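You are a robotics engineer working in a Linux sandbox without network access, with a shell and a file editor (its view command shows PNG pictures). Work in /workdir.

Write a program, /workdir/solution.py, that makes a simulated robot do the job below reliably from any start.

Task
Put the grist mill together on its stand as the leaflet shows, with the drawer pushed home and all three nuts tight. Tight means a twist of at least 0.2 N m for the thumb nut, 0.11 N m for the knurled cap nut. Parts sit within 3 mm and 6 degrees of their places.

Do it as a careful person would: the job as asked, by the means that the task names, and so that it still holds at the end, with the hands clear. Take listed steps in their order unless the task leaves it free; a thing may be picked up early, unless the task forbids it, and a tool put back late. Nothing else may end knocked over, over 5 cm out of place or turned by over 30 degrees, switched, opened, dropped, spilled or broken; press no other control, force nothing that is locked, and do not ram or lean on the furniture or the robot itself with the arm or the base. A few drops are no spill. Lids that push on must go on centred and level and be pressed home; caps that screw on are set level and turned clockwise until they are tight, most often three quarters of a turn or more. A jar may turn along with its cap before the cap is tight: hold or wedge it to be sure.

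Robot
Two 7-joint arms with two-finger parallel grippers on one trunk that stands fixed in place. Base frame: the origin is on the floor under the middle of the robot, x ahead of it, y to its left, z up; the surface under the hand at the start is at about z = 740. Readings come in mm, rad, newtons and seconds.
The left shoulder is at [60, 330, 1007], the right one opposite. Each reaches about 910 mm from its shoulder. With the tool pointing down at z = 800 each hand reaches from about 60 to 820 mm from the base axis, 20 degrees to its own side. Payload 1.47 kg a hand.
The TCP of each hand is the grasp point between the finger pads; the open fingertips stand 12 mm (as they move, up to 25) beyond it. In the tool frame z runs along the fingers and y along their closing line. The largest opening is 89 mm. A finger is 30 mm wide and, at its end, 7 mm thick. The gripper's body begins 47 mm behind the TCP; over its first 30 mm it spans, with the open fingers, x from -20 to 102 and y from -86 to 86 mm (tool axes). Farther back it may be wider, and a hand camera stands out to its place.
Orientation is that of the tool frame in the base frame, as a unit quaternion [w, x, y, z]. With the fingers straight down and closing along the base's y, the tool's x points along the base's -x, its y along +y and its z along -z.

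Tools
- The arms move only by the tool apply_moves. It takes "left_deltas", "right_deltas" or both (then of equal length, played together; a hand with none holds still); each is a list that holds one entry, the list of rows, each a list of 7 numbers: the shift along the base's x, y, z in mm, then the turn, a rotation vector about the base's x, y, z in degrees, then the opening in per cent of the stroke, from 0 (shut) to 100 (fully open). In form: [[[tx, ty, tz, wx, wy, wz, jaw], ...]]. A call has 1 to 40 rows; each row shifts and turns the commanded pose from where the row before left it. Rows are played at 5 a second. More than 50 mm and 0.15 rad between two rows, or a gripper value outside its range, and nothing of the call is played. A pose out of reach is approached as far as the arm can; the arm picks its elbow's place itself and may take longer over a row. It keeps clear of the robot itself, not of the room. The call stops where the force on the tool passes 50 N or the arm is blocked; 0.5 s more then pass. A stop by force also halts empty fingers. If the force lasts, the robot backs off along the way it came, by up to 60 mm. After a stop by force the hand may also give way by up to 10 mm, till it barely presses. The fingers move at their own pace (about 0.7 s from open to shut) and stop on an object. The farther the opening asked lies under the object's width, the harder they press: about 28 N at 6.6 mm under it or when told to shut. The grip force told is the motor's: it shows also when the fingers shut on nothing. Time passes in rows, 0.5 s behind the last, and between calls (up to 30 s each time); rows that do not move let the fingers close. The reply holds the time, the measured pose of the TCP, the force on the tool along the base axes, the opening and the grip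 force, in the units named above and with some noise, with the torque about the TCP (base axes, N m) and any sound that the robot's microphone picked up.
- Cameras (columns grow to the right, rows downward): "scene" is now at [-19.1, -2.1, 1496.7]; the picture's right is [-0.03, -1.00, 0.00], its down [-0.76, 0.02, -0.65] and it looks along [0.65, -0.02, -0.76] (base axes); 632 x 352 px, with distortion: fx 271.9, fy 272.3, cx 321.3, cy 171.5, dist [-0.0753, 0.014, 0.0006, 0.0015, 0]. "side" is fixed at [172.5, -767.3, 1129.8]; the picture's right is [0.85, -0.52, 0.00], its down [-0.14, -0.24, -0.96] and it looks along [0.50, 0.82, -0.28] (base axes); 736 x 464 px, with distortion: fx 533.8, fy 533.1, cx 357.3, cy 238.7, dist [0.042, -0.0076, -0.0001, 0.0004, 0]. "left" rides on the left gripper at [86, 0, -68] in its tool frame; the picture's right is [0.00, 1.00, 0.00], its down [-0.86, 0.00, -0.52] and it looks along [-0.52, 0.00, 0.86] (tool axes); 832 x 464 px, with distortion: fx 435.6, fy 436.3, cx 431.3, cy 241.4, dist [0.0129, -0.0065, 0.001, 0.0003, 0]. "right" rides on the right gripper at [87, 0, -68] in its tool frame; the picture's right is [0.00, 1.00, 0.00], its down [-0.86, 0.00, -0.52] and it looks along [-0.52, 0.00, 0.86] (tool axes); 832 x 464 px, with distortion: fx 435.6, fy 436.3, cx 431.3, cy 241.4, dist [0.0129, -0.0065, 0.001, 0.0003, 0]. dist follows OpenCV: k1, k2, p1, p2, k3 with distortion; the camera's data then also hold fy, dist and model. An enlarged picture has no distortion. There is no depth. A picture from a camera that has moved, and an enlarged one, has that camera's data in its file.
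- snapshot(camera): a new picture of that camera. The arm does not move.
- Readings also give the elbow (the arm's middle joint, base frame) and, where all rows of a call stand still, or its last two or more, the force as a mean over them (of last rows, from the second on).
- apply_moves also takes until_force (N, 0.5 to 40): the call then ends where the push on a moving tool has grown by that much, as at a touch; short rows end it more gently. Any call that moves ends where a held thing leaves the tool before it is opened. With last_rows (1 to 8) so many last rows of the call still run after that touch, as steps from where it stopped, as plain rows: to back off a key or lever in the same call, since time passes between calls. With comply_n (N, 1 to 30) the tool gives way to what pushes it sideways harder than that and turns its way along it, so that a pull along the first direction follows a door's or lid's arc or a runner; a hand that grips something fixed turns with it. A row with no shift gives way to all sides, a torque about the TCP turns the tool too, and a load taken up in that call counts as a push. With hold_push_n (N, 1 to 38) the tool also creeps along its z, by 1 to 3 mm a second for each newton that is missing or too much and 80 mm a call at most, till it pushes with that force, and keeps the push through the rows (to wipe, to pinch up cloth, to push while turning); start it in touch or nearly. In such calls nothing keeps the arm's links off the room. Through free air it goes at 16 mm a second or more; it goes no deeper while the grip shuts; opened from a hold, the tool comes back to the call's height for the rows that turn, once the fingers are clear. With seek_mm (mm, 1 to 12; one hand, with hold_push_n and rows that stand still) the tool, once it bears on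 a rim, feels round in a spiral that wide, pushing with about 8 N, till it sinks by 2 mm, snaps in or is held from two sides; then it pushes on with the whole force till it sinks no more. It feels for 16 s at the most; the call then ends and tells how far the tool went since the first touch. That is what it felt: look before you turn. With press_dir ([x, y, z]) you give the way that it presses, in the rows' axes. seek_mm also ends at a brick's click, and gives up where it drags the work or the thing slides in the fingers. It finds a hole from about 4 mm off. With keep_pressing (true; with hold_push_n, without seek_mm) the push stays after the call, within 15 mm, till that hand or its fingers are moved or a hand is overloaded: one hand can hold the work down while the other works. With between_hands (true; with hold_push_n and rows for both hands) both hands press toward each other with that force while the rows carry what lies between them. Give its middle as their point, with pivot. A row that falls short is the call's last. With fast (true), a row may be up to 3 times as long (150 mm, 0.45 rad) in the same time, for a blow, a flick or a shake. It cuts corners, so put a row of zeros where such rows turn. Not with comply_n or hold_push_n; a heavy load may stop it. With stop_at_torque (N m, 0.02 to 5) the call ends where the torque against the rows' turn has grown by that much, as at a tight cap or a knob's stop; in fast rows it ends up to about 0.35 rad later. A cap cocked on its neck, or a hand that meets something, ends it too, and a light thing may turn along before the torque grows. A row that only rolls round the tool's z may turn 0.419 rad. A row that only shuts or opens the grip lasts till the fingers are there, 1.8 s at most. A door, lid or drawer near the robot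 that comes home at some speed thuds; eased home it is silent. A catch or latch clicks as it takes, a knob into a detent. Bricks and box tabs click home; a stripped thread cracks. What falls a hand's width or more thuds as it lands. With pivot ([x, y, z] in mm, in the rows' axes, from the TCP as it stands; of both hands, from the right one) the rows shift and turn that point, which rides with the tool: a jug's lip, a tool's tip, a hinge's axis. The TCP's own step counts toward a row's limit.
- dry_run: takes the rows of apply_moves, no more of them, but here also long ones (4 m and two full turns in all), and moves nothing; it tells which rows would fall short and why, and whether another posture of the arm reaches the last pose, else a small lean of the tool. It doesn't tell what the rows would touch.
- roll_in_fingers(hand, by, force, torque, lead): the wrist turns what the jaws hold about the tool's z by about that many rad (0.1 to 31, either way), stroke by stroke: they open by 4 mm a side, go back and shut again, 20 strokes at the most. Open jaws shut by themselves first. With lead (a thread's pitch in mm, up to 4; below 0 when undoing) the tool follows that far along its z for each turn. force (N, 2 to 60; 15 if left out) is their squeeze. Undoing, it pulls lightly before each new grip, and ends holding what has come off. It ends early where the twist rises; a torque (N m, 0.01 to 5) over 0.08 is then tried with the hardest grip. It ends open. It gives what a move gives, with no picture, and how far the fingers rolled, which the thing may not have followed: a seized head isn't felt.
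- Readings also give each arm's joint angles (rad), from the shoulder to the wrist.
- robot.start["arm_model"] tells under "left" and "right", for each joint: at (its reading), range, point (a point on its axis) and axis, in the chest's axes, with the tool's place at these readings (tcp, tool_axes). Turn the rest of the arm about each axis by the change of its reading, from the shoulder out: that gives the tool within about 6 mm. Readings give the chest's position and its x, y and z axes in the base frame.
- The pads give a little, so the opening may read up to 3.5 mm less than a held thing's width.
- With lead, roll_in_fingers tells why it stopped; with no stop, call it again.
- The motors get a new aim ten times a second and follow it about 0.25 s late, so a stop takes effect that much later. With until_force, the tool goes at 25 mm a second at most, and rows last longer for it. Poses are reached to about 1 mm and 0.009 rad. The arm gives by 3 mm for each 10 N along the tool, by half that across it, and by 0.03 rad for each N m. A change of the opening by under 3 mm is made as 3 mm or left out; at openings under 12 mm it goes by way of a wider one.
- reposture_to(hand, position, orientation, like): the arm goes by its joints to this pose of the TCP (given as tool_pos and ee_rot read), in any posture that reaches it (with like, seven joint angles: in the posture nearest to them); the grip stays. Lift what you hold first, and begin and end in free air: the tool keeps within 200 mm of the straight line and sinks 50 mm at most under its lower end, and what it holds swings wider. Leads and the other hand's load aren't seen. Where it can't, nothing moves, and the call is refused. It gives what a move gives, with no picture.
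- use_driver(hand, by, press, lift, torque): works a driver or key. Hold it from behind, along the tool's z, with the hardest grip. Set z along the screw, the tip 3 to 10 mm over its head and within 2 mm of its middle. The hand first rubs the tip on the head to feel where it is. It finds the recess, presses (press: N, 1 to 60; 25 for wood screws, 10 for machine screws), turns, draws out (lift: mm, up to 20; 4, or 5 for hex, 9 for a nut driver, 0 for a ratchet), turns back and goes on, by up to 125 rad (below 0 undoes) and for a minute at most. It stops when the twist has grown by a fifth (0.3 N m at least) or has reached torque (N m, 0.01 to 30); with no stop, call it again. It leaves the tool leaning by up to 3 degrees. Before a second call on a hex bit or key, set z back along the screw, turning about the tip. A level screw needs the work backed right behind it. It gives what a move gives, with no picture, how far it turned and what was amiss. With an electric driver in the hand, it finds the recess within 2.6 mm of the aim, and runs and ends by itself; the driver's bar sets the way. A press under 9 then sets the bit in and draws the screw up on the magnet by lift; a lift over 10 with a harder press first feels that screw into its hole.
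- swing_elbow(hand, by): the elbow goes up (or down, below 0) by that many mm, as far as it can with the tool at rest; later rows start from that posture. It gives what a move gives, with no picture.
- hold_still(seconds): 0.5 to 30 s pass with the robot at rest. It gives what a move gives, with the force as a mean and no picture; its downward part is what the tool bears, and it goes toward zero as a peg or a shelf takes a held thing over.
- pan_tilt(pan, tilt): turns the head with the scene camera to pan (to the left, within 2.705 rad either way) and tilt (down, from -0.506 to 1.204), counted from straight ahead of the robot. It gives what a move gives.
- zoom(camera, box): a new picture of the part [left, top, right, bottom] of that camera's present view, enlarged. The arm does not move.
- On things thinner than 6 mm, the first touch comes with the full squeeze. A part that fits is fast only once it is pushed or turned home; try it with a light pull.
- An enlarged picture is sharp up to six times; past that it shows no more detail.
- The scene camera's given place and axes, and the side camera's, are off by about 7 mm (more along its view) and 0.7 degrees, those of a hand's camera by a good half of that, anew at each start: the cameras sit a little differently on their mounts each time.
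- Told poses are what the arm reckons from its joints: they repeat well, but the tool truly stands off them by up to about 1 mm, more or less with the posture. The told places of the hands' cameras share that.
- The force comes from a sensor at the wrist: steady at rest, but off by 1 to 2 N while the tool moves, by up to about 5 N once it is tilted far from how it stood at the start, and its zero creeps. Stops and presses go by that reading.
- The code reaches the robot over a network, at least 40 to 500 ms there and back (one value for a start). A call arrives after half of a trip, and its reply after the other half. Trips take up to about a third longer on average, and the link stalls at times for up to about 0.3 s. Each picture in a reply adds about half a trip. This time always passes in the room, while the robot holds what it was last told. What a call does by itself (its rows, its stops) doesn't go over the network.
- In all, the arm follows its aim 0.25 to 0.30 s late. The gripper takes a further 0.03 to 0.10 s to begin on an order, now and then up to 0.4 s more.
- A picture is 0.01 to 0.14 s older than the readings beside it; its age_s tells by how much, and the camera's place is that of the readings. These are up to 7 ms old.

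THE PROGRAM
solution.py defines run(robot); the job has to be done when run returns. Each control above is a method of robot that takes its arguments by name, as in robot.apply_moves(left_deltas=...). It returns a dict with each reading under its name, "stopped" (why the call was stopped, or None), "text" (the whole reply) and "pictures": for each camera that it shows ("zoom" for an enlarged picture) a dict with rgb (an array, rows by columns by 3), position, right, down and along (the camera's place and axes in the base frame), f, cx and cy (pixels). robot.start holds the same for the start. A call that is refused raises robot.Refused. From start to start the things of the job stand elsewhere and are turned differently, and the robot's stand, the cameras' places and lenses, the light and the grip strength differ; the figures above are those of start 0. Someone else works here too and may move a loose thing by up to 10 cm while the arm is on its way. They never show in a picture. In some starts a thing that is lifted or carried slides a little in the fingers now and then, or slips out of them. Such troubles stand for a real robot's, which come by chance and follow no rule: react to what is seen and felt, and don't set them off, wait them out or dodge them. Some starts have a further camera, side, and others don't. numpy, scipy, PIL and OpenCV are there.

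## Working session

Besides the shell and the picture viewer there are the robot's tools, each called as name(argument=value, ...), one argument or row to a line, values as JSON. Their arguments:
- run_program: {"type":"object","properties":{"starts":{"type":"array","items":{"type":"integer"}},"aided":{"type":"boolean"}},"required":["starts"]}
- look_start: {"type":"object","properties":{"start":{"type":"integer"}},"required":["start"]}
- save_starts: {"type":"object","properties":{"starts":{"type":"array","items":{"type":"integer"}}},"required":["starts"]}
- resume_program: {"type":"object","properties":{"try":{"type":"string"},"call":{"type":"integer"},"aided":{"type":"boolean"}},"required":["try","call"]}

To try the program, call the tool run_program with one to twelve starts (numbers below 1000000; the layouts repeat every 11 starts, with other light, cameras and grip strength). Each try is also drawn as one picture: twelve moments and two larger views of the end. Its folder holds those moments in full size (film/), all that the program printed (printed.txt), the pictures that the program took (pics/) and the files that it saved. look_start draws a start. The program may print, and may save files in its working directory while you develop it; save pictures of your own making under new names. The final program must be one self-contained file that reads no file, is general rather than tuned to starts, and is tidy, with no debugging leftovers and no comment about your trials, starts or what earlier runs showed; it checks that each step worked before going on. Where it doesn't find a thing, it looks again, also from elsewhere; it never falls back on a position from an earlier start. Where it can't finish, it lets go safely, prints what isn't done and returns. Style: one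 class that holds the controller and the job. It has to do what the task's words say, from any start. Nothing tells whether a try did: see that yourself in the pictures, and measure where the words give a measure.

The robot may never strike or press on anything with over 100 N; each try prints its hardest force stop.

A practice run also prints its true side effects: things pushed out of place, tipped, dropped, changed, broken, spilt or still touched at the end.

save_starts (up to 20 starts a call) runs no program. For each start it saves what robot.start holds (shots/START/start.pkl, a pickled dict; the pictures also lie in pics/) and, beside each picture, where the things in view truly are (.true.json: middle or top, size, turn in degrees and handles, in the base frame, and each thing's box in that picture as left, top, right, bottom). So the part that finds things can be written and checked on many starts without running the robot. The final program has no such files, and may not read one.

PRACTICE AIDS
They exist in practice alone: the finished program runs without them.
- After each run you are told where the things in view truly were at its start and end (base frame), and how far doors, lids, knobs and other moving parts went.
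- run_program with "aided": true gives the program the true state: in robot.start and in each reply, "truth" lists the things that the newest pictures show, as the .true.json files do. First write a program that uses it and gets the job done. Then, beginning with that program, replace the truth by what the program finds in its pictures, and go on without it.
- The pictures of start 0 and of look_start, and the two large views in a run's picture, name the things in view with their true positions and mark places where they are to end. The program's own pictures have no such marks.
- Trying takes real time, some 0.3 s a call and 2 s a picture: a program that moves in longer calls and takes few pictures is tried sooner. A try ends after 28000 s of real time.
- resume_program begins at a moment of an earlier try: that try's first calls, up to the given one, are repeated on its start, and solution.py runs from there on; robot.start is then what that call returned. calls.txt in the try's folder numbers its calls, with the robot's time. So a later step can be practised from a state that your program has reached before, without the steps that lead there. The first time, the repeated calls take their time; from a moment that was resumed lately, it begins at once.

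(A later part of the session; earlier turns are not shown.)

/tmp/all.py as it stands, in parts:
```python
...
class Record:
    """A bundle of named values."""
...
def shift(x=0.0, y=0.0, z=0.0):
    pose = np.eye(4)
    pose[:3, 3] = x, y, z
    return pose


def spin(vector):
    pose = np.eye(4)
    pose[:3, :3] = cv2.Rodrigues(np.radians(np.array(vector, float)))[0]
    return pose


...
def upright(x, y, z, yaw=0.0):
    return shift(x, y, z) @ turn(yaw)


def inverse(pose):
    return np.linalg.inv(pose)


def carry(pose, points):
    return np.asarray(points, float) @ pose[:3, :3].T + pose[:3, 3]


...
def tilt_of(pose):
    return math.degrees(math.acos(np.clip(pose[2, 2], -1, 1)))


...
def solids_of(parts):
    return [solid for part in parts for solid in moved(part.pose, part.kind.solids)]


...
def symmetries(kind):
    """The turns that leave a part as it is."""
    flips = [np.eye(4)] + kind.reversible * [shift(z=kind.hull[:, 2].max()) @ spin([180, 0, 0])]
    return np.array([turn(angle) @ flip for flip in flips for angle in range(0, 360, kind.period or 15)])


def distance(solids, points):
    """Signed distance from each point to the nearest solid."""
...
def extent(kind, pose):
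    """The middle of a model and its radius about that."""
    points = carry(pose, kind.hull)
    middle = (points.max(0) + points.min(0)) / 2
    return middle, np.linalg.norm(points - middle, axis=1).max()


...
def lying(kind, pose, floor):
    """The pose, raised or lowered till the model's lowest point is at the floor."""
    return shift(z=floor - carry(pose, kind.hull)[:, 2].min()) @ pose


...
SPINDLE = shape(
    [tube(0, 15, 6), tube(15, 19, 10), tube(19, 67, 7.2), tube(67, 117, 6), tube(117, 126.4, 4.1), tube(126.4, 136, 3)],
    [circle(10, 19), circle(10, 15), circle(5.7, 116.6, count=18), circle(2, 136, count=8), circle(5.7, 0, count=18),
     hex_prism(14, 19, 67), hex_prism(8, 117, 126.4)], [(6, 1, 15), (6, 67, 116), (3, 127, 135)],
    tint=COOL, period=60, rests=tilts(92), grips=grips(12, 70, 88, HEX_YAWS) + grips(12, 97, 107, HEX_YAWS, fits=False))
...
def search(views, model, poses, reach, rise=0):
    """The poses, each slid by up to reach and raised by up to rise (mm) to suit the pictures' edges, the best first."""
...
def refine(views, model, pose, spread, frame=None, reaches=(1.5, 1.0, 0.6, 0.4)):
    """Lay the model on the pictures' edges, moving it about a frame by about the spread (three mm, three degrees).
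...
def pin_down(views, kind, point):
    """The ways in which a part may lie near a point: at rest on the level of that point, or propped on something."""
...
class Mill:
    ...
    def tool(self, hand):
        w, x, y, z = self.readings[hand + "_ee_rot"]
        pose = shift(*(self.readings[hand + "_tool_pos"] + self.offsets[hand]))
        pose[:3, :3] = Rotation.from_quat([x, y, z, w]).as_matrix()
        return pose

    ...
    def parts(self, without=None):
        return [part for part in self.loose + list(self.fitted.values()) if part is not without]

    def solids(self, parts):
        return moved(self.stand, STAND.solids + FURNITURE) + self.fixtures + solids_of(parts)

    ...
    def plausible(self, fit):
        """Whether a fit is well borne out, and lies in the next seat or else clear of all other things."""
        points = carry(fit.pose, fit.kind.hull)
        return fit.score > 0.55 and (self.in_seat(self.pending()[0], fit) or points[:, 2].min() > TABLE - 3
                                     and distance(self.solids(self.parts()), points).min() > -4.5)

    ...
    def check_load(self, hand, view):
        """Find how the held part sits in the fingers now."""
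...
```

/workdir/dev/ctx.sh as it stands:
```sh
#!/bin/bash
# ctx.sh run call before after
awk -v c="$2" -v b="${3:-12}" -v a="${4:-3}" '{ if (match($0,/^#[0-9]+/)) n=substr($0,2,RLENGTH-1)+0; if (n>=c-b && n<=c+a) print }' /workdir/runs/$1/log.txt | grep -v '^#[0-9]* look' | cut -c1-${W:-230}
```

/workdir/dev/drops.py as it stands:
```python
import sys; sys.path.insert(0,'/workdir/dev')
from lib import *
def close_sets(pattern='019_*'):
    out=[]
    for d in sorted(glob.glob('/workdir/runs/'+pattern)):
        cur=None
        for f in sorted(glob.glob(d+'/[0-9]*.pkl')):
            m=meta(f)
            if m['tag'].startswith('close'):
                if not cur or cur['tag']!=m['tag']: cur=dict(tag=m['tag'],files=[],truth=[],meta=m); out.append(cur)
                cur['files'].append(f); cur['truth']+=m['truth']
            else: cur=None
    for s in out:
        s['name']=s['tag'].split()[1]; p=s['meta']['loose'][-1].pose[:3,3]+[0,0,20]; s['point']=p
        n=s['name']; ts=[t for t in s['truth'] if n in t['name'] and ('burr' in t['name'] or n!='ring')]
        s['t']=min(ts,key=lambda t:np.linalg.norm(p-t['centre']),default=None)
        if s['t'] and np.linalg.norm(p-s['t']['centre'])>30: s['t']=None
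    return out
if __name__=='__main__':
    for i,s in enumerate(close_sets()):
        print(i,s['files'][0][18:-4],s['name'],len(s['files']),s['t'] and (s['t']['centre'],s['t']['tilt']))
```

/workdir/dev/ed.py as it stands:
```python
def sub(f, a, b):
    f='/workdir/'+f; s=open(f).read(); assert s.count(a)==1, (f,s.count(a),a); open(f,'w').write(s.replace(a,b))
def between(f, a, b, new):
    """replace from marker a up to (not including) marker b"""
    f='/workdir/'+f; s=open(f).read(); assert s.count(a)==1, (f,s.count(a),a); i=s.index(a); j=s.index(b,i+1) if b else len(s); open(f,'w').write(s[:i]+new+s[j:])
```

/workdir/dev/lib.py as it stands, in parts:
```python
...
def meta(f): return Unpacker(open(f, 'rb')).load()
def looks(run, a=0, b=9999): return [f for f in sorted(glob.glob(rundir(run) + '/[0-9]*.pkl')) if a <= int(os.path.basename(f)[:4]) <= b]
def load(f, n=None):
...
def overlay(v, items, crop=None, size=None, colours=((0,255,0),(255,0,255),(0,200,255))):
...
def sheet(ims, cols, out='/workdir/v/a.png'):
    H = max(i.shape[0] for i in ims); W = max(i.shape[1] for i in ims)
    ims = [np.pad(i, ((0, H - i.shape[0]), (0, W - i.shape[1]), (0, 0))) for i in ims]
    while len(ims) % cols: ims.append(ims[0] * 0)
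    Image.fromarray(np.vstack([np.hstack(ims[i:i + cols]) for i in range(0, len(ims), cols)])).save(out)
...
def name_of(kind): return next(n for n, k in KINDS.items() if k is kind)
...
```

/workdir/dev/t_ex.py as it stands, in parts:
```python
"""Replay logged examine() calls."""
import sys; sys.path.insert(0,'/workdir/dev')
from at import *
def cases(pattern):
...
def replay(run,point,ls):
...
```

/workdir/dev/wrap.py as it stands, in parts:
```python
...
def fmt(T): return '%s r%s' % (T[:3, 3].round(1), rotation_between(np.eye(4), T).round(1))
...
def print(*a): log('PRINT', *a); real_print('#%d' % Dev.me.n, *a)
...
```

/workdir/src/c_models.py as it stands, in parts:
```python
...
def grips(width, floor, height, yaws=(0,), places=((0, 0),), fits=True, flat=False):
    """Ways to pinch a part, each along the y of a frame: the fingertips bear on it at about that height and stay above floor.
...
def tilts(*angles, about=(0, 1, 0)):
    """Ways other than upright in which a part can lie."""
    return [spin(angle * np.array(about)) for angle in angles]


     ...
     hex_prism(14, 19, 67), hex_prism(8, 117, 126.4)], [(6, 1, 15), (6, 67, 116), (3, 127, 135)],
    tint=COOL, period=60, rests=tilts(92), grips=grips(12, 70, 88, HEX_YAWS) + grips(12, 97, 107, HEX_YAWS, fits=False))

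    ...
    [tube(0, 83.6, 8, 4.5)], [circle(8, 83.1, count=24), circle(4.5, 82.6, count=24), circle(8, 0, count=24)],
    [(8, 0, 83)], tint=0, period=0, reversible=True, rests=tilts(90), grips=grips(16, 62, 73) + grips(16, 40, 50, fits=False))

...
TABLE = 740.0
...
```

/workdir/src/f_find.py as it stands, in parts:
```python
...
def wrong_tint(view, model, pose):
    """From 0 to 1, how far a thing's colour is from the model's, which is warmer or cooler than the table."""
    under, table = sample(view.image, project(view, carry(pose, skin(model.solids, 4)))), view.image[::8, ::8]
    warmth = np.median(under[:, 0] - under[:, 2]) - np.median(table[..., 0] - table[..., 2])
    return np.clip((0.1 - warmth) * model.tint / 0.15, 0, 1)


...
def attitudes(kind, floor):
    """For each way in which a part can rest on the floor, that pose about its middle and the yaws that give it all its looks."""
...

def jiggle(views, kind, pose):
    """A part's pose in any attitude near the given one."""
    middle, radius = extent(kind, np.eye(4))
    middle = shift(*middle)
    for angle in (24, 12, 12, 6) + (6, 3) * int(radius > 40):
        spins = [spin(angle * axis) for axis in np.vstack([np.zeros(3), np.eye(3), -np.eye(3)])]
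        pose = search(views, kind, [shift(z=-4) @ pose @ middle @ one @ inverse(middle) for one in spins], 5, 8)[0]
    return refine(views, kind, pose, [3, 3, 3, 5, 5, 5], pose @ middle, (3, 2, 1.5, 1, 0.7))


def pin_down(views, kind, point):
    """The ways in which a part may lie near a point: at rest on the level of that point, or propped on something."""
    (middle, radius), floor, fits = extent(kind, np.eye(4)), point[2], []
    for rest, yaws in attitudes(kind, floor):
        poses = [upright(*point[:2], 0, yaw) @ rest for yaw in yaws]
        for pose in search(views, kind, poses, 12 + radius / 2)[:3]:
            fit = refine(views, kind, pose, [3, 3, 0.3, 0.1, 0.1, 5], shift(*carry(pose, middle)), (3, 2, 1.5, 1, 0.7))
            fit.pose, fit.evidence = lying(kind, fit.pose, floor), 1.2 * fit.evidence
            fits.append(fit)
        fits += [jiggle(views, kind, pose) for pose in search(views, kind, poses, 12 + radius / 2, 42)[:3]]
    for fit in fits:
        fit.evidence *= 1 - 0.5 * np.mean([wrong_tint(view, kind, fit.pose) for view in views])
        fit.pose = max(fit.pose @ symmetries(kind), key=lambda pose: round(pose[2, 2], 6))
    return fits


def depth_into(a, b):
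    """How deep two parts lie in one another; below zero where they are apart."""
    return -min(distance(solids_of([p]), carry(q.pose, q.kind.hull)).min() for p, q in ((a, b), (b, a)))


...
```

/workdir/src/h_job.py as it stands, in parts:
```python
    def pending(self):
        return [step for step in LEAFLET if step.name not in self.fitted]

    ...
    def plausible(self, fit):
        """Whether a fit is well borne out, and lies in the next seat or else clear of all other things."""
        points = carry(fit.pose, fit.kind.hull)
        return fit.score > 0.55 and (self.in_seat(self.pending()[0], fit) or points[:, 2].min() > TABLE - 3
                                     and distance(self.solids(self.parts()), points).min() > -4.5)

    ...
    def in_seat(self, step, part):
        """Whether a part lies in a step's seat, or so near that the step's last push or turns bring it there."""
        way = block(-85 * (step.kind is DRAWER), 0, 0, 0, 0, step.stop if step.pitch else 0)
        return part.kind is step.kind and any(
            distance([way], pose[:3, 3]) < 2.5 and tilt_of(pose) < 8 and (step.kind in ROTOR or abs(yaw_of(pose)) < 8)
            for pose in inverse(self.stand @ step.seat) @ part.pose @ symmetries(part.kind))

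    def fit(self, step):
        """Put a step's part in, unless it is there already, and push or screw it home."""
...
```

```bash
cd /workdir; export OMP_NUM_THREADS=1 OPENBLAS_NUM_THREADS=1; cat > /tmp/t2.py <<'E'
import sys; sys.path.insert(0,'/workdir/dev')
from t_ex import *
C=cases('02[23]_*'); ims=[]
m,vs,n=replay(*C[29]); p=m.loose[-1]
for v in vs: v.screens=v.screens[:-len(p.kind.solids)]
f=refine(vs,p.kind,p.pose,[.1]*6); print(f.score,f.evidence,[len(x.points) for x in f.matches],len(p.kind.edges))
ims+=[overlay(v,[(p.kind,p.pose)],size=(500,279)) for v in vs]
m,vs,n=replay(*C[2]); fits=sorted(pin_down(vs,SPINDLE,C[2][1]),key=lambda f:-f.evidence)
for f in fits: print('%.2f %.0f'%(f.score,f.evidence),fmt(f.pose),m.plausible(f))
ims+=[overlay(v,[(SPINDLE,fits[0].pose)],size=(500,279)) for v in vs]
m,vs,n=replay(*C[3]); fits=sorted(pin_down(vs,SPINDLE,C[3][1]),key=lambda f:-f.evidence)
for f in fits: print('%.2f %.0f'%(f.score,f.evidence),fmt(f.pose),m.plausible(f))
ims+=[overlay(v,[(SPINDLE,fits[0].pose)],size=(500,279)) for v in vs]
sheet(ims,3)
E
python3 /tmp/t2.py
```

```text
023_start50 902 [704. -22. 740.] ['bar'] near [] -> ['BAD bar d[-66.7 233.1 -16.1] tilt 0/0'] 7s
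0.5979286305108569 16.949574536941704 [32] 184
023_start50 263 [628. -30. 799.] ['spindle'] near [('mill spindle', [12.0, -21.0])] -> MISSED 14s
0.37 42 [616.24  24.14 836.01] rot[ 80.74  64.53 -16.39] False
0.35 40 [598.78  27.05 815.73] rot[ 61.    66.15 -29.97] False
0.33 31 [603.45  19.   809.5 ] rot[ 48.17  82.51 -46.52] False
0.32 31 [611.24  22.75 809.49] rot[ 53.55  80.16 -51.74] False
0.40 19 [614.74  15.47 774.14] rot[ 38.    55.51 -59.31] False
0.23 -36 [636.47 -71.19 799.01] rot[ 0.01 -0.06 -0.24] False
0.19 -39 [647.9  -63.34 836.22] rot[ -1.16  -0.47 -48.98] False
0.20 -49 [ 666.68 -124.17  809.5 ] rot[-66.43  73.42  64.16] False
023_start50 273 [660. -85. 798.] ['spindle'] near [('mill spindle', [-20.0, 34.0])] -> MISSED 11s
0.33 38 [594.43   7.1  808.5 ] rot[ 44.36  83.97 -42.85] False
0.49 32 [609.77  15.28 780.75] rot[ 39.28  64.82 -55.35] False
0.33 23 [613.55  18.   808.51] rot[ 51.46  81.14 -49.69] False
0.40 22 [604.05  -0.76 761.02] rot[ 27.8   46.82 -48.24] False
0.31 21 [594.57  22.83 824.56] rot[ 58.4   75.7  -31.89] False
0.29 13 [598.52  14.74 808.5 ] rot[ 47.14  82.91 -45.54] False
0.24 -29 [ 669.91 -110.99  815.25] rot[-0.   -0.1  -8.09] False
0.20 -45 [ 673.91 -117.77  798.  ] rot[ 0.02  0.02 -1.27] False
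```

View /workdir/v/a.png

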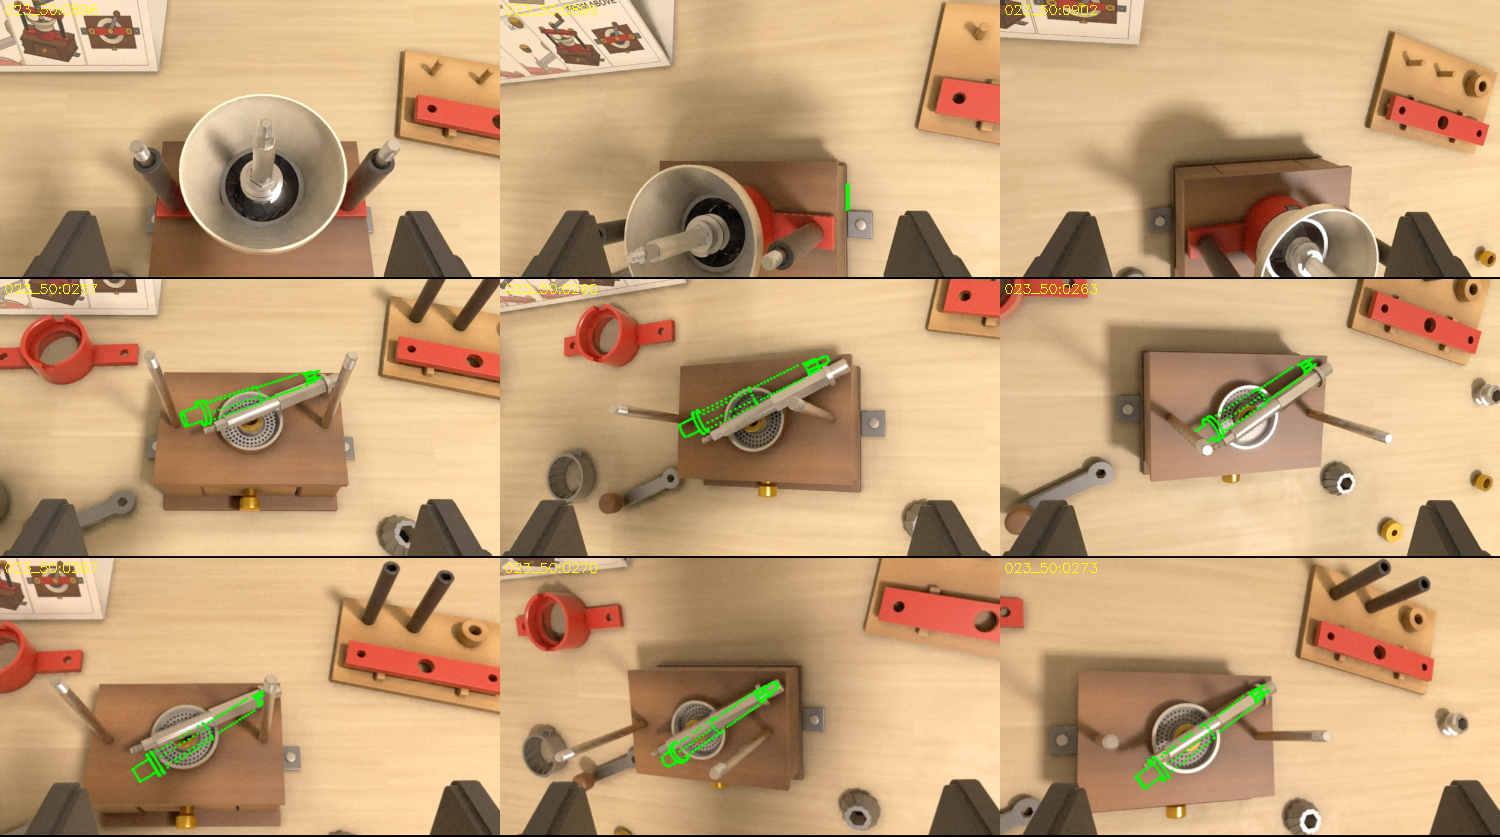

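```bash
cd /workdir; export OMP_NUM_THREADS=1 OPENBLAS_NUM_THREADS=1; python3 - <<'E'
import sys; sys.path.insert(0,'dev')
from ed import *
between('src/f_find.py','def jiggle(','def pin_down(','''def jiggle(views, kind, pose):
    """A part's pose in any attitude near the given one; a long part may also be slid along and turned end for end."""
    middle, radius = extent(kind, np.eye(4))
    middle, axes = shift(*middle), np.eye(3)[np.ptp(kind.hull, axis=0).argsort()]
    rounds = [[spin(angle * axis) for axis in (np.zeros(3), *axes, *-axes)] for angle in (24, 12, 12, 6)]
    if radius > 40:
        slides = [shift(*(along * axes[2])) @ spin(flip * axes[0]) for along in range(-32, 33, 4) for flip in (0, 180)]
        rounds += [slides, rounds[-1], [spin(3 * axis) for axis in (np.zeros(3), *axes, *-axes)]]
    for changes in rounds:
        pose = search(views, kind, [shift(z=-4) @ pose @ middle @ one @ inverse(middle) for one in changes], 5, 8)[0]
    return refine(views, kind, pose, [3, 3, 3, 5, 5, 5], pose @ middle, (3, 2, 1.5, 1, 0.7))


''')
sub('src/c_models.py','rests=tilts(92), grips=grips(12, 70','rests=tilts(92, 79, 105), grips=grips(12, 70')
sub('src/c_models.py','reversible=True, rests=tilts(90), grips=grips(16','reversible=True, rests=tilts(90, 76), grips=grips(16')
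sub('src/h_job.py','''        return fit.score > 0.55 and (self.in_seat(self.pending()[0], fit) or points[:, 2].min() > TABLE - 3
                                     and distance(self.solids(self.parts()), points).min() > -4.5)''',
'''        if fit.score < 0.55 or sum(len(match.points) for match in fit.matches) < 0.5 * len(fit.kind.edges):
            return False
        return (self.in_seat(self.pending()[0], fit)
                or points[:, 2].min() > TABLE - 3 and distance(self.solids(self.parts()), points).min() > -4.5)''')
E
cat > /tmp/t2.py <<'E'
import sys; sys.path.insert(0,'/workdir/dev')
from t_ex import *
C=cases('02[23]_*'); ims=[]
for i in map(int,sys.argv[1:]):
    m,vs,n=replay(*C[i])
    for v in vs: v.screens=v.screens[:len(v.screens)-sum(len(p.kind.solids) for p in m.loose[n:])]
    del m.loose[n:]
    fits=sorted(pin_down(vs,SPINDLE,C[i][1]),key=lambda f:-f.evidence)
    for f in fits[:6]: print('  %.2f %.0f'%(f.score,f.evidence),carry(f.pose,[0,0,68]).round(1),f.pose[:3,2],m.plausible(f))
E
python3 /tmp/t2.py 2 9 > /tmp/a.txt & python3 /tmp/t2.py 3 50; wait; cat /tmp/a.txt; python3 dev/t_pin.py 0 28 25
```

```text
023_start50 273 [660. -85. 798.] ['spindle'] near [('mill spindle', [-20.0, 34.0])] -> MISSED 41s
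  0.53 130 [639.7 -52.5 814.8] [-0.49  0.87  0.07] False
  0.44 58 [640.7 -56.5 830. ] [-0.4   0.71  0.58] False
  0.46 47 [646.7 -66.2 816.7] [-0.35  0.69  0.64] False
  0.47 46 [646.5 -59.3 811. ] [-0.47  0.69  0.55] False
  0.35 44 [646.6 -66.3 817.8] [-0.43  0.88  0.19] False
  0.33 38 [632.7 -49.  806.1] [ 0.56 -0.83 -0.03] False
023_start56 262 [474.  29. 740.] ['spindle'] near [('mill spindle', [-6.0, 0.0])] -> ['spindle d[-0.1 -0.3 -1.1] tilt 93/92'] 52s
  0.75 230 [468.9  28.7 746.9] [-0.25  0.97 -0.05] True
  0.63 184 [468.5  28.2 745.2] [-0.26  0.96 -0.09] False
  0.57 152 [469.2  27.9 743.6] [-0.25  0.96 -0.13] False
  0.41 78 [469.5  28.8 748.1] [-0.19  0.98 -0.04] False
  0.39 51 [471.4  31.7 748. ] [-0.25  0.95  0.18] False
  0.37 28 [466.6  28.1 748.1] [-0.24  0.97 -0.04] False
023_start50 263 [628. -30. 799.] ['spindle'] near [('mill spindle', [12.0, -21.0])] -> ['spindle d[-0.8  0.5  1. ] tilt 79/79'] 40s
  0.78 230 [639.2 -50.5 818. ] [-0.47  0.86  0.19] True
  0.77 229 [639.2 -50.5 818. ] [-0.47  0.86  0.19] True
  0.48 70 [647.6 -67.7 817.9] [-0.46  0.79  0.4 ] False
  0.47 68 [648.2 -68.7 817.4] [-0.47  0.79  0.4 ] False
  0.40 64 [641.4 -52.1 819.5] [ 0.49 -0.83 -0.26] False
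  0.35 43 [641.9 -48.4 818.8] [ 0.37 -0.91  0.19] False
023_start50 331 [628. -12. 798.] ['spindle'] near [('mill spindle', [12.0, -40.0])] -> ['spindle d[-0.8  0.6  1.2] tilt 79/79'] 50s
  0.73 209 [639.2 -50.4 818.2] [-0.47  0.86  0.19] True
  0.58 141 [640.4 -49.7 816.8] [-0.46  0.88  0.16] True
  0.38 67 [636.8 -57.3 806.1] [ 0.56 -0.83 -0.03] False
  0.40 58 [641.6 -44.8 817.7] [-0.49  0.85  0.19] False
  0.42 42 [642.7 -55.9 807. ] [ 0.48 -0.87  0.09] False
  0.33 42 [631.8 -57.6 806.1] [ 0.62 -0.78 -0.03] False
25 bush true 105 got 90 d [-0.5  1.8 -3.1] low 0.0 sc 0.51 ev 37 6s
bad 1 of 2 31s
```

```bash
cd /workdir; export OMP_NUM_THREADS=1 OPENBLAS_NUM_THREADS=1; python3 - <<'E'
import sys; sys.path.insert(0,'dev')
from ed import *
between('src/f_find.py','def jiggle(','def depth_into(','''def jiggle(views, kind, pose, angles):
    """A part's pose in any attitude near the given one; a long part may also be slid along and turned end for end."""
    middle, radius = extent(kind, np.eye(4))
    middle, axes = shift(*middle), np.eye(3)[np.ptp(kind.hull, axis=0).argsort()]
    rounds = [[spin(angle * axis) for axis in (np.zeros(3), *axes, *-axes)] for angle in angles]
    if radius > 40:
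        rounds.insert(-1, [shift(*(along * axes[2])) @ spin(flip * axes[0]) for along in range(-32, 33, 4) for flip in (0, 180)])
    for changes in rounds:
        pose = search(views, kind, [shift(z=-4) @ pose @ middle @ one @ inverse(middle) for one in changes], 5, 8)[0]
    return refine(views, kind, pose, [3, 3, 3, 5, 5, 5], pose @ middle, (3, 2, 1.5, 1, 0.7))


def pin_down(views, kind, point):
    """The ways in which a part may lie near a point: at rest on the level of that point, or propped on something."""
    (middle, radius), floor, resting, propped = extent(kind, np.eye(4)), point[2], [], []
    for rest, yaws in attitudes(kind, floor):
        poses = [upright(*point[:2], 0, yaw) @ rest for yaw in yaws]
        for pose in search(views, kind, poses, 12 + radius / 2)[:3]:
            fit = refine(views, kind, pose, [3, 3, 0.3, 0.1, 0.1, 5], shift(*carry(pose, middle)), (3, 2, 1.5, 1, 0.7))
            fit.pose, fit.evidence = lying(kind, fit.pose, floor), 1.2 * fit.evidence
            resting.append(fit)
        propped += [jiggle(views, kind, pose, (24, 12, 12, 6)) for pose in search(views, kind, poses, 12 + radius / 2, 42)[:3]]
    for angles in ((8, 4, 4), (5, 3, 2)):
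        propped += [jiggle(views, kind, fit.pose, angles) for fit in sorted(propped, key=lambda fit: -fit.evidence)[:2]]
    for fit in resting + propped:
        fit.evidence *= 1 - 0.5 * np.mean([wrong_tint(view, kind, fit.pose) for view in views])
        fit.pose = max(fit.pose @ symmetries(kind), key=lambda pose: round(pose[2, 2], 6))
    return resting + propped


''')
E
python3 /tmp/t2.py 2 9 > /tmp/a.txt & python3 /tmp/t2.py 3 50; wait; cat /tmp/a.txt
```

```text
023_start50 273 [660. -85. 798.] ['spindle'] near [('mill spindle', [-20.0, 34.0])] -> MISSED 55s
  0.52 128 [639.9 -52.8 814.9] [-0.49  0.87  0.07] False
  0.52 126 [639.9 -52.7 814.9] [-0.49  0.87  0.07] False
  0.51 118 [639.7 -52.8 813.2] [-0.49  0.87  0.03] False
  0.51 116 [639.6 -52.8 813. ] [-0.49  0.87  0.03] False
  0.45 57 [640.8 -56.8 829.1] [-0.4   0.71  0.57] False
  0.43 49 [640.9 -56.  830. ] [-0.4   0.71  0.58] False
023_start56 262 [474.  29. 740.] ['spindle'] near [('mill spindle', [-6.0, 0.0])] -> ['spindle d[-0.1 -0.3 -1.1] tilt 93/92'] 65s
  0.75 231 [468.9  28.7 746.9] [-0.25  0.97 -0.05] True
  0.75 231 [468.9  28.7 746.9] [-0.25  0.97 -0.05] True
  0.75 230 [468.9  28.7 746.9] [-0.25  0.97 -0.05] True
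  0.75 230 [468.9  28.7 746.9] [-0.25  0.97 -0.05] True
  0.75 230 [468.9  28.7 746.9] [-0.25  0.97 -0.05] True
  0.75 230 [468.8  28.7 746.9] [-0.25  0.97 -0.05] True
023_start50 263 [628. -30. 799.] ['spindle'] near [('mill spindle', [12.0, -21.0])] -> ['spindle d[-0.8  0.5  1. ] tilt 79/79'] 54s
  0.77 229 [639.2 -50.5 818. ] [-0.47  0.86  0.19] True
  0.77 229 [639.2 -50.5 818. ] [-0.47  0.86  0.19] True
  0.77 229 [639.2 -50.5 818. ] [-0.47  0.86  0.19] True
  0.77 229 [639.2 -50.5 818. ] [-0.47  0.86  0.19] True
  0.77 229 [639.2 -50.5 818. ] [-0.47  0.86  0.19] True
  0.77 229 [639.2 -50.5 818. ] [-0.47  0.86  0.19] True
023_start50 331 [628. -12. 798.] ['spindle'] near [('mill spindle', [12.0, -40.0])] -> ['spindle d[-0.7  0.6  1.3] tilt 79/79'] 62s
  0.73 210 [639.3 -50.4 818.3] [-0.47  0.86  0.19] True
  0.73 210 [639.2 -50.4 818.2] [-0.47  0.86  0.19] True
  0.73 209 [639.2 -50.4 818.2] [-0.47  0.86  0.19] True
  0.58 133 [639.5 -49.9 815.8] [-0.46  0.88  0.14] True
  0.51 106 [638.7 -54.6 826.8] [-0.49  0.75  0.45] False
  0.52 105 [638.6 -54.1 825.8] [-0.49  0.74  0.47] False
```

```bash
cd /workdir; export OMP_NUM_THREADS=1 OPENBLAS_NUM_THREADS=1; (python3 dev/t_pin.py 0 > /tmp/a.txt & python3 dev/t_pin.py 1 > /tmp/b.txt; wait); cat /tmp/a.txt /tmp/b.txt
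```

```text
bad 0 of 21 369s
25 bush true 105 got 19 d [ 2.4 -3.9 -5.7] low -1.8 sc 0.53 ev 37 8s
bad 1 of 21 237s
```

```bash
cd /workdir; export OMP_NUM_THREADS=1 OPENBLAS_NUM_THREADS=1; python3 - <<'E'
import sys; sys.path.insert(0,'dev')
from ed import *
between('src/f_find.py','def jiggle(','def depth_into(','''def jiggle(views, kind, pose):
    """A part's pose in any attitude near the given one; a long part may also be slid along and turned end for end."""
    middle, radius = extent(kind, np.eye(4))
    middle, axes = shift(*middle), np.eye(3)[np.ptp(kind.hull, axis=0).argsort()]
    rounds = [[spin(angle * axis) for axis in (np.zeros(3), *axes, *-axes)] for angle in (24, 12, 12, 6)]
    if radius > 40:
        rounds.insert(-1, [shift(*(along * axes[2])) @ spin(flip * axes[0]) for along in range(-32, 33, 4) for flip in (0, 180)])
    for changes in rounds:
        pose = search(views, kind, [shift(z=-4) @ pose @ middle @ one @ inverse(middle) for one in changes], 5, 8)[0]
    return pose


def pin_down(views, kind, point):
    """The ways in which a part may lie near a point: at rest on the level of that point, or propped on something."""
    (middle, radius), floor, resting, propped = extent(kind, np.eye(4)), point[2], [], []
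    centre, reaches = shift(*middle), (3, 2, 1.5, 1, 0.7)

    def prop(pose):
        propped.append(refine(views, kind, pose, [3, 3, 3, 5, 5, 5], pose @ centre, reaches))

    for rest, yaws in attitudes(kind, floor):
        poses = [upright(*point[:2], 0, yaw) @ rest for yaw in yaws]
        for pose in search(views, kind, poses, 12 + radius / 2)[:3]:
            fit = refine(views, kind, pose, [3, 3, 0.3, 0.1, 0.1, 5], shift(*carry(pose, middle)), reaches)
            fit.pose, fit.evidence = lying(kind, fit.pose, floor), 1.2 * fit.evidence
            resting.append(fit)
        for pose in search(views, kind, poses, 12 + radius / 2, 42)[:3]:
            prop(jiggle(views, kind, pose))
    for angle in (20, 7, 7):
        best = max(propped, key=lambda fit: fit.evidence).pose @ centre
        for axis in (*np.eye(3), *-np.eye(3)):
            prop(best @ spin(angle * axis) @ inverse(centre))
    for fit in resting + propped:
        fit.evidence *= 1 - 0.5 * np.mean([wrong_tint(view, kind, fit.pose) for view in views])
        fit.pose = max(fit.pose @ symmetries(kind), key=lambda pose: round(pose[2, 2], 6))
    return resting + propped


''')
E
python3 /tmp/t2.py 2 9 > /tmp/a.txt & python3 /tmp/t2.py 3 ; wait; cat /tmp/a.txt | grep -v '^  '; (python3 dev/t_pin.py 0 > /tmp/a.txt & python3 dev/t_pin.py 1 > /tmp/b.txt; wait); cat /tmp/a.txt /tmp/b.txt
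```

```text
023_start50 273 [660. -85. 798.] ['spindle'] near [('mill spindle', [-20.0, 34.0])] -> ['spindle d[-1.1  0.4 -1.1] tilt 81/79'] 39s
  0.65 182 [638.9 -50.6 815.9] [-0.47  0.87  0.15] True
  0.56 153 [639.3 -51.3 815.7] [-0.48  0.87  0.11] True
  0.54 139 [639.5 -51.9 815.2] [-0.48  0.87  0.08] False
  0.54 133 [639.4 -52.  814.6] [-0.48  0.87  0.07] False
  0.53 131 [639.4 -52.2 814.5] [-0.49  0.87  0.07] False
  0.51 119 [640.3 -52.2 813.3] [-0.47  0.88  0.03] False
023_start50 263 [628. -30. 799.] ['spindle'] near [('mill spindle', [12.0, -21.0])] -> ['spindle d[-0.8  0.5  1. ] tilt 79/79'] 40s
023_start50 331 [628. -12. 798.] ['spindle'] near [('mill spindle', [12.0, -40.0])] -> ['spindle d[-0.7  0.6  1.2] tilt 79/79'] 40s
bad 0 of 21 272s
25 bush true 105 got 19 d [ 2.4 -4.  -5.6] low -1.8 sc 0.53 ev 39 6s
bad 1 of 21 172s
```

```bash
cd /workdir; export OMP_NUM_THREADS=1 OPENBLAS_NUM_THREADS=1; sed -i 's/for angle in (20, 7, 7):/for angle in (20, 7, 7, 7, 7):/' src/f_find.py; W=200 dev/ctx.sh 023_start50 200 14 14; cat > dev/t_load.py <<'E'
"""Replay check_load on the logged take_aim looks."""
import sys; sys.path.insert(0,'/workdir/dev')
from at import *
import collections
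S=collections.defaultdict(list); real=refine
def refine(*a,**k):
    r=real(*a,**k); got.append(r); return r
import lib; lib.refine=refine
for d in sorted(glob.glob('/workdir/runs/'+sys.argv[1]))[int(sys.argv[2])::2]:
    run=d.split('/')[-1]
    for f in looks(run):
        p=meta(f)
        if not p['held']: continue
        v=load(f); m=Mill.__new__(Mill); m.held={'h':Record(**vars(p['held']))}; v.screens+=solids_of(p['fitted'].values()); got=[]; before=p['held'].in_hand; kind=p['held'].kind
        try: m.check_load('h',v); ok=''
        except Trouble: ok='TROUBLE'
        now=m.held['h'].in_hand; sc=max(g.score for g in got); S[name_of(kind)].append(round(sc,2))
        c=extent(kind,v.tool@now)[0]; t=min((t for t in p['truth'] if name_of(kind) in t['name']),key=lambda t:np.linalg.norm(c-t['centre']),default=None)
        ch=inverse(before)@now
        if ok or len(got)>2 or np.linalg.norm(ch[:3,3])>1.5 or tilt_of(v.tool@now)>3: print(v.name,name_of(kind),ok,'n',len(got),'sc %.2f'%sc,'change',fmt(ch),'tilt %.0f'%tilt_of(v.tool@now),'truth',t and ((t['centre']-c).round(1),t['tilt']),flush=True)
for k,v in S.items(): print(k,sorted(v))
E
(python3 dev/t_load.py '02[23]_*' 0 > /tmp/a.txt 2>&1 & python3 dev/t_load.py '02[23]_*' 1 > /tmp/b.txt 2>&1; wait); cat /tmp/a.txt /tmp/b.txt | cut -c1-220
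```

```text
    fit spindle 0.80 d [-0.1  0.2  0. ] r[-0.   0.  -0.4]
#187 t320 apply r[0. 0. 0. 0. 0. 0.]  -> [ 761.  -323.7  905.5] w25.5 F[0.5, 0.0, 0.5] j7 1.43 
#188 t321 repos r  -> [ 761.5 -323.8  905.6] w25.5 F[0.5, 0.0, 0.3] j7 1.35 
    fit spindle 0.75 d [-0.2  0.1  0. ] r[-0.   0.  -0.3]
#191 t323 apply r[ -0.2   0.1 -10.   -0.    0.   -0.3]  -> [ 760.8 -323.6  896.1] w25.5 F[0.7, -0.1, 0.2] j7 1.35 
#192 t326 apply r[  0.   0. -50.   0.   0.   0.] until_f=6 -> [ 761.  -323.5  845.5] w25.5 F[0.7, -0.1, 0.3] j7 1.37 
#193 t327 apply r[0. 0. 0. 0. 0. 0.]  -> [ 761.  -323.5  845.8] w11.9 F[0.5, -0.2, 0.7] j7 1.37 
    fit spindle 0.67 d [ 0.2 -0.5  0. ] r[-0. -0.  1.]
#196 t332 apply r[ 0.  0. 60.  0.  0.  0.] until_f=12 -> [ 760.9 -323.6  904.4] w11.9 F[0.3, -0.1, -1.4] j7 1.35 
== fetched spindle right lean -10 cost 0.8 width 12.0
#197 t333 repos r  -> [ 761.3 -323.5  953.8] w11.9 F[0.5, 0.0, -0.9] j7 1.32 
#198 t335 repos r  -> [627.  -28.2 927. ] w11.9 F[0.7, 0.0, 0.0] j7 1.66 
    TRUTH held mill spindle [  8.94 -15.36 -34.1 ] yaw -100.0 tilt 22
    fit spindle 0.33 d [-0.  -0.4 -0. ] r[-0.2 -0.   0.1]
    fit spindle 0.32 d [ 1.2 -3.2  3.3] r[-1.9 -0.8  0.1]
    fit stand 0.76 d [ 0.2  0.  -0. ] r[0.  0.  0.1]
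#201 t337 apply r[ 0.   0.4 -6.7  0.2  0.  -0.7]  -> [627.  -27.1 920.9] w11.5 F[0.0, 0.9, 1.8] j7 1.67 
#202 t339 apply r[  0.    0.  -27.1   0.    0.    0. ] until_f=7 -> [627.  -27.5 892.8] w11.5 F[0.2, 0.2, 0.3] j7 1.68 
#203 t340 apply r[0. 0. 0. 0. 0. 0.]  -> [627.  -27.6 892.8] w17.8 F[0.4, 0.2, 0.6] j7 1.68 
#204 t341 apply r[ 0.  0. 12.  0.  0.  0.] until_f=8 -> [626.7 -27.7 905.1] w17.8 F[0.3, 0.0, 0.3] j7 1.68 
#205 t342 apply r[0. 0. 0. 0. 0. 0.]  -> [626.7 -27.8 905.1] w25.9 F[0.3, -0.2, 0.1] j7 1.68 
#206 t344 apply r[ 0.  0. 18.  0.  0.  0.] until_f=8 -> [627.3 -27.7 923.2] w25.9 F[0.4, -0.2, 0.3] j7 1.67 
    fit spindle 0.26 d [-0.3  0.2  0. ] r[ 0.  -0.   0.8]
PRINT fit the spindle: the part isn't seen in its seat
#209 t347 apply l[0. 0. 0. 0. 0. 0.]  -> [ 300.5  359.6 1100.2] w44.1 F[0.1, -0.1, -0.4] j7 -0.18 
#210 t348 apply r[0. 0. 0. 0. 0. 0.]  -> [627.3 -27.7 922.8] w33.9 F[0.4, 0.0, 0.4] j7 1.67 
#211 t349 apply l[0. 0. 0. 0. 0. 0.]  -> [ 300.5  359.5 1100.2] w88.9 F[0.0, -0.1, -0.3] j7 -0.18 
#212 t352 repos r  -> [ 299.7 -360.  1099.7] w33.9 F[0.7, -0.3, 0.3] j7 -0.17 
#213 t355 repos l  -> [ 362.1   70.6 1067. ] w88.9 F[0.0, -0.1, -0.2] j7 0.87 
022_45:0140 drawer  n 2 sc 0.72 change [ 1.78  0.   -0.7 ] rot[-0.   -0.44 -0.  ] tilt 1 truth (array([-0.9,  0.7,  1.2]), 0)
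023_47:0394 hopper  n 2 sc 0.89 change [ 5.45  0.82 -2.35] rot[ 0.76 -4.21  0.46] tilt 4 truth (array([-0.3,  1.3,  0.4]), 4)
023_47:0417 sleeve  n 2 sc 0.69 change [ 1.88  0.24 -6.32] rot[-0.12  1.4  -0.05] tilt 1 truth (array([2.5, 2.1, 6.5]), 0)
023_47:0440 sleeve  n 2 sc 0.84 change [ 2.02  0.35 -4.99] rot[-0.13  2.   -0.02] tilt 2 truth (array([ 3. , -1.6,  4.7]), 0)
023_47:0467 bar  n 2 sc 0.85 change [-0.09 -0.    1.47] rot[-0.   -3.87 -0.  ] tilt 4 truth (array([ 0.6, -0.5, -1. ]), 0)
023_49:0335 hopper  n 6 sc 0.65 change [ 1.91 -0.07 -8.21] rot[ 0.18 -2.49  0.09] tilt 3 truth (array([-3.4,  0.2,  4. ]), 5)
023_49:0379 sleeve  n 2 sc 0.82 change [ 1.68  0.16 -4.69] rot[-0.02  1.79 -0.  ] tilt 2 truth (array([ 3. , -1.8,  4.6]), 0)
023_51:0245 drawer  n 2 sc 0.70 change [ 1.75  0.   -1.36] rot[ 0.   -0.06 -0.  ] tilt 0 truth (array([-1.1, -0.4,  1. ]), 0)
023_53:0343 sleeve  n 2 sc 0.71 change [ 1.66 -0.44 -5.33] rot[-0.32  0.73 -0.14] tilt 1 truth (array([2.3, 0.6, 5.4]), 0)
023_53:0366 sleeve  n 2 sc 0.72 change [-2.43 -0.33  5.22] rot[-0.14 -1.   -0.  ] tilt 1 truth (array([ 0.3,  3.2, -5. ]), 0)
023_55:0400 sleeve  n 2 sc 0.72 change [ 2.11 -0.11 -5.71] rot[0.04 1.97 0.01] tilt 2 truth (array([ 3.7, -2.6,  6.6]), 0)
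023_55:0425 sleeve  n 6 sc 0.65 change [ 1.95 -0.41 -4.13] rot[0.01 2.3  0.01] tilt 2 truth (array([-0.7, -4.5,  3.8]), 0)
023_57:0418 sleeve  n 2 sc 0.84 change [ 1.39  0.06 -4.37] rot[0.36 1.94 0.09] tilt 2 truth (array([ 3.2, -1.5,  4.6]), 0)
023_57:0441 sleeve  n 6 sc 0.78 change [-2.61  0.64 -6.93] rot[ 0.3  -0.54  0.02] tilt 1 truth (array([ 0.3,  2.4, -5. ]), 1)
sieve [0.71, 0.73, 0.74, 0.76, 0.78, 0.78, 0.79, 0.79, 0.83]
nut [0.68, 0.7, 0.76, 0.77, 0.81, 0.82, 0.83, 0.83, 0.84, 0.84, 0.84, 0.85, 0.85, 0.86, 0.86, 0.89]
drawer [0.65, 0.69, 0.7, 0.71, 0.72, 0.72, 0.74]
bush [0.62, 0.66, 0.69, 0.71, 0.73, 0.75, 0.75, 0.79, 0.81, 0.81, 0.82, 0.82, 0.82, 0.84]
spindle [0.65, 0.7, 0.73, 0.74, 0.77, 0.77, 0.8]
cone [0.57, 0.62, 0.62, 0.63, 0.63, 0.64, 0.65, 0.65, 0.66, 0.67, 0.67]
worm [0.75, 0.78, 0.8, 0.8, 0.81, 0.83, 0.83, 0.88]
housing [0.7, 0.71, 0.75, 0.79, 0.79, 0.83, 0.83, 0.84]
ring [0.84, 0.87, 0.89, 0.9, 0.91, 0.92]
hopper [0.65, 0.67, 0.73, 0.89, 0.89, 0.9]
sleeve [0.65, 0.66, 0.69, 0.71, 0.71, 0.72, 0.72, 0.72, 0.78, 0.82, 0.84, 0.84]
bar [0.79, 0.83, 0.84, 0.85, 0.89, 0.91]
crank [0.81, 0.81, 0.82, 0.82, 0.83, 0.84, 0.85, 0.86, 0.87]
cap [0.73, 0.8, 0.83, 0.84, 0.86]
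023_46:0143 drawer  n 2 sc 0.69 change [ 1.6  -0.   -0.51] rot[-0.   -0.41 -0.  ] tilt 0 truth (array([-1.3,  0.4,  0.6]), 0)
023_46:0362 sleeve  n 2 sc 0.81 change [ 2.03 -0.38 -4.93] rot[-0.13  1.77 -0.03] tilt 2 truth (array([ 3.2, -2.4,  5.2]), 1)
023_50:0200 spindle  n 6 sc 0.60 change [-46.06   0.5  -20.07] rot[-0.05 29.43  0.38] tilt 29 truth (array([ 1.6, -2.8, -4.5]), 22)
023_50:0593 spindle  n 2 sc 0.74 change [-0.25 -0.3  -0.01] rot[-0.14  0.13 -0.06] tilt 80 truth (array([-1.7,  0.7,  2.7]), 79)
023_50:0689 housing  n 2 sc 0.85 change [ 0.12  0.76 -3.14] rot[-0.54 -0.15 -0.25] tilt 1 truth (array([ 0. , -0.5, -1.4]), 0)
023_50:0793 hopper  n 2 sc 0.87 change [-0.02  0.83 -2.38] rot[ 1.08 -0.38  0.55] tilt 1 truth (array([-1. , -0.2,  0.8]), 2)
023_52:0174 crank  n 2 sc 0.77 change [-3.18  0.1   1.1 ] rot[ 0.42 31.14  0.62] tilt 31 truth (array([0.7, 0.8, 8.7]), 32)
023_52:0397 hopper  n 2 sc 0.62 change [ 1.14 -0.51  1.91] rot[-0.43 -0.75 -0.21] tilt 1 truth (array([0.7, 0.6, 0. ]), 3)
023_52:0420 sleeve  n 2 sc 0.78 change [ 2.06  0.02 -5.61] rot[0.17 2.11 0.04] tilt 2 truth (array([ 3.5, -1.8,  6.1]), 0)
cone [0.6, 0.62, 0.62, 0.65, 0.7]
crank [0.72, 0.77, 0.78, 0.79, 0.85]
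drawer [0.67, 0.69, 0.69, 0.69, 0.72]
sieve [0.72, 0.73, 0.75, 0.76, 0.8, 0.83, 0.83]
bush [0.67, 0.72, 0.77, 0.77, 0.82, 0.82, 0.83, 0.83, 0.85]
spindle [0.6, 0.68, 0.72, 0.74, 0.75, 0.8]
worm [0.76, 0.78, 0.79, 0.83, 0.85]
housing [0.68, 0.78, 0.8, 0.81, 0.85]
ring [0.83, 0.84, 0.86, 0.87, 0.89, 0.92]
hopper [0.62, 0.69, 0.86, 0.87]
sleeve [0.66, 0.67, 0.72, 0.75, 0.75, 0.78, 0.81, 0.91]
bar [0.84, 0.86, 0.89]
nut [0.8, 0.81, 0.81, 0.82, 0.82, 0.82, 0.82, 0.83, 0.84, 0.84, 0.87, 0.89]
cap [0.84, 0.88, 0.89]
```

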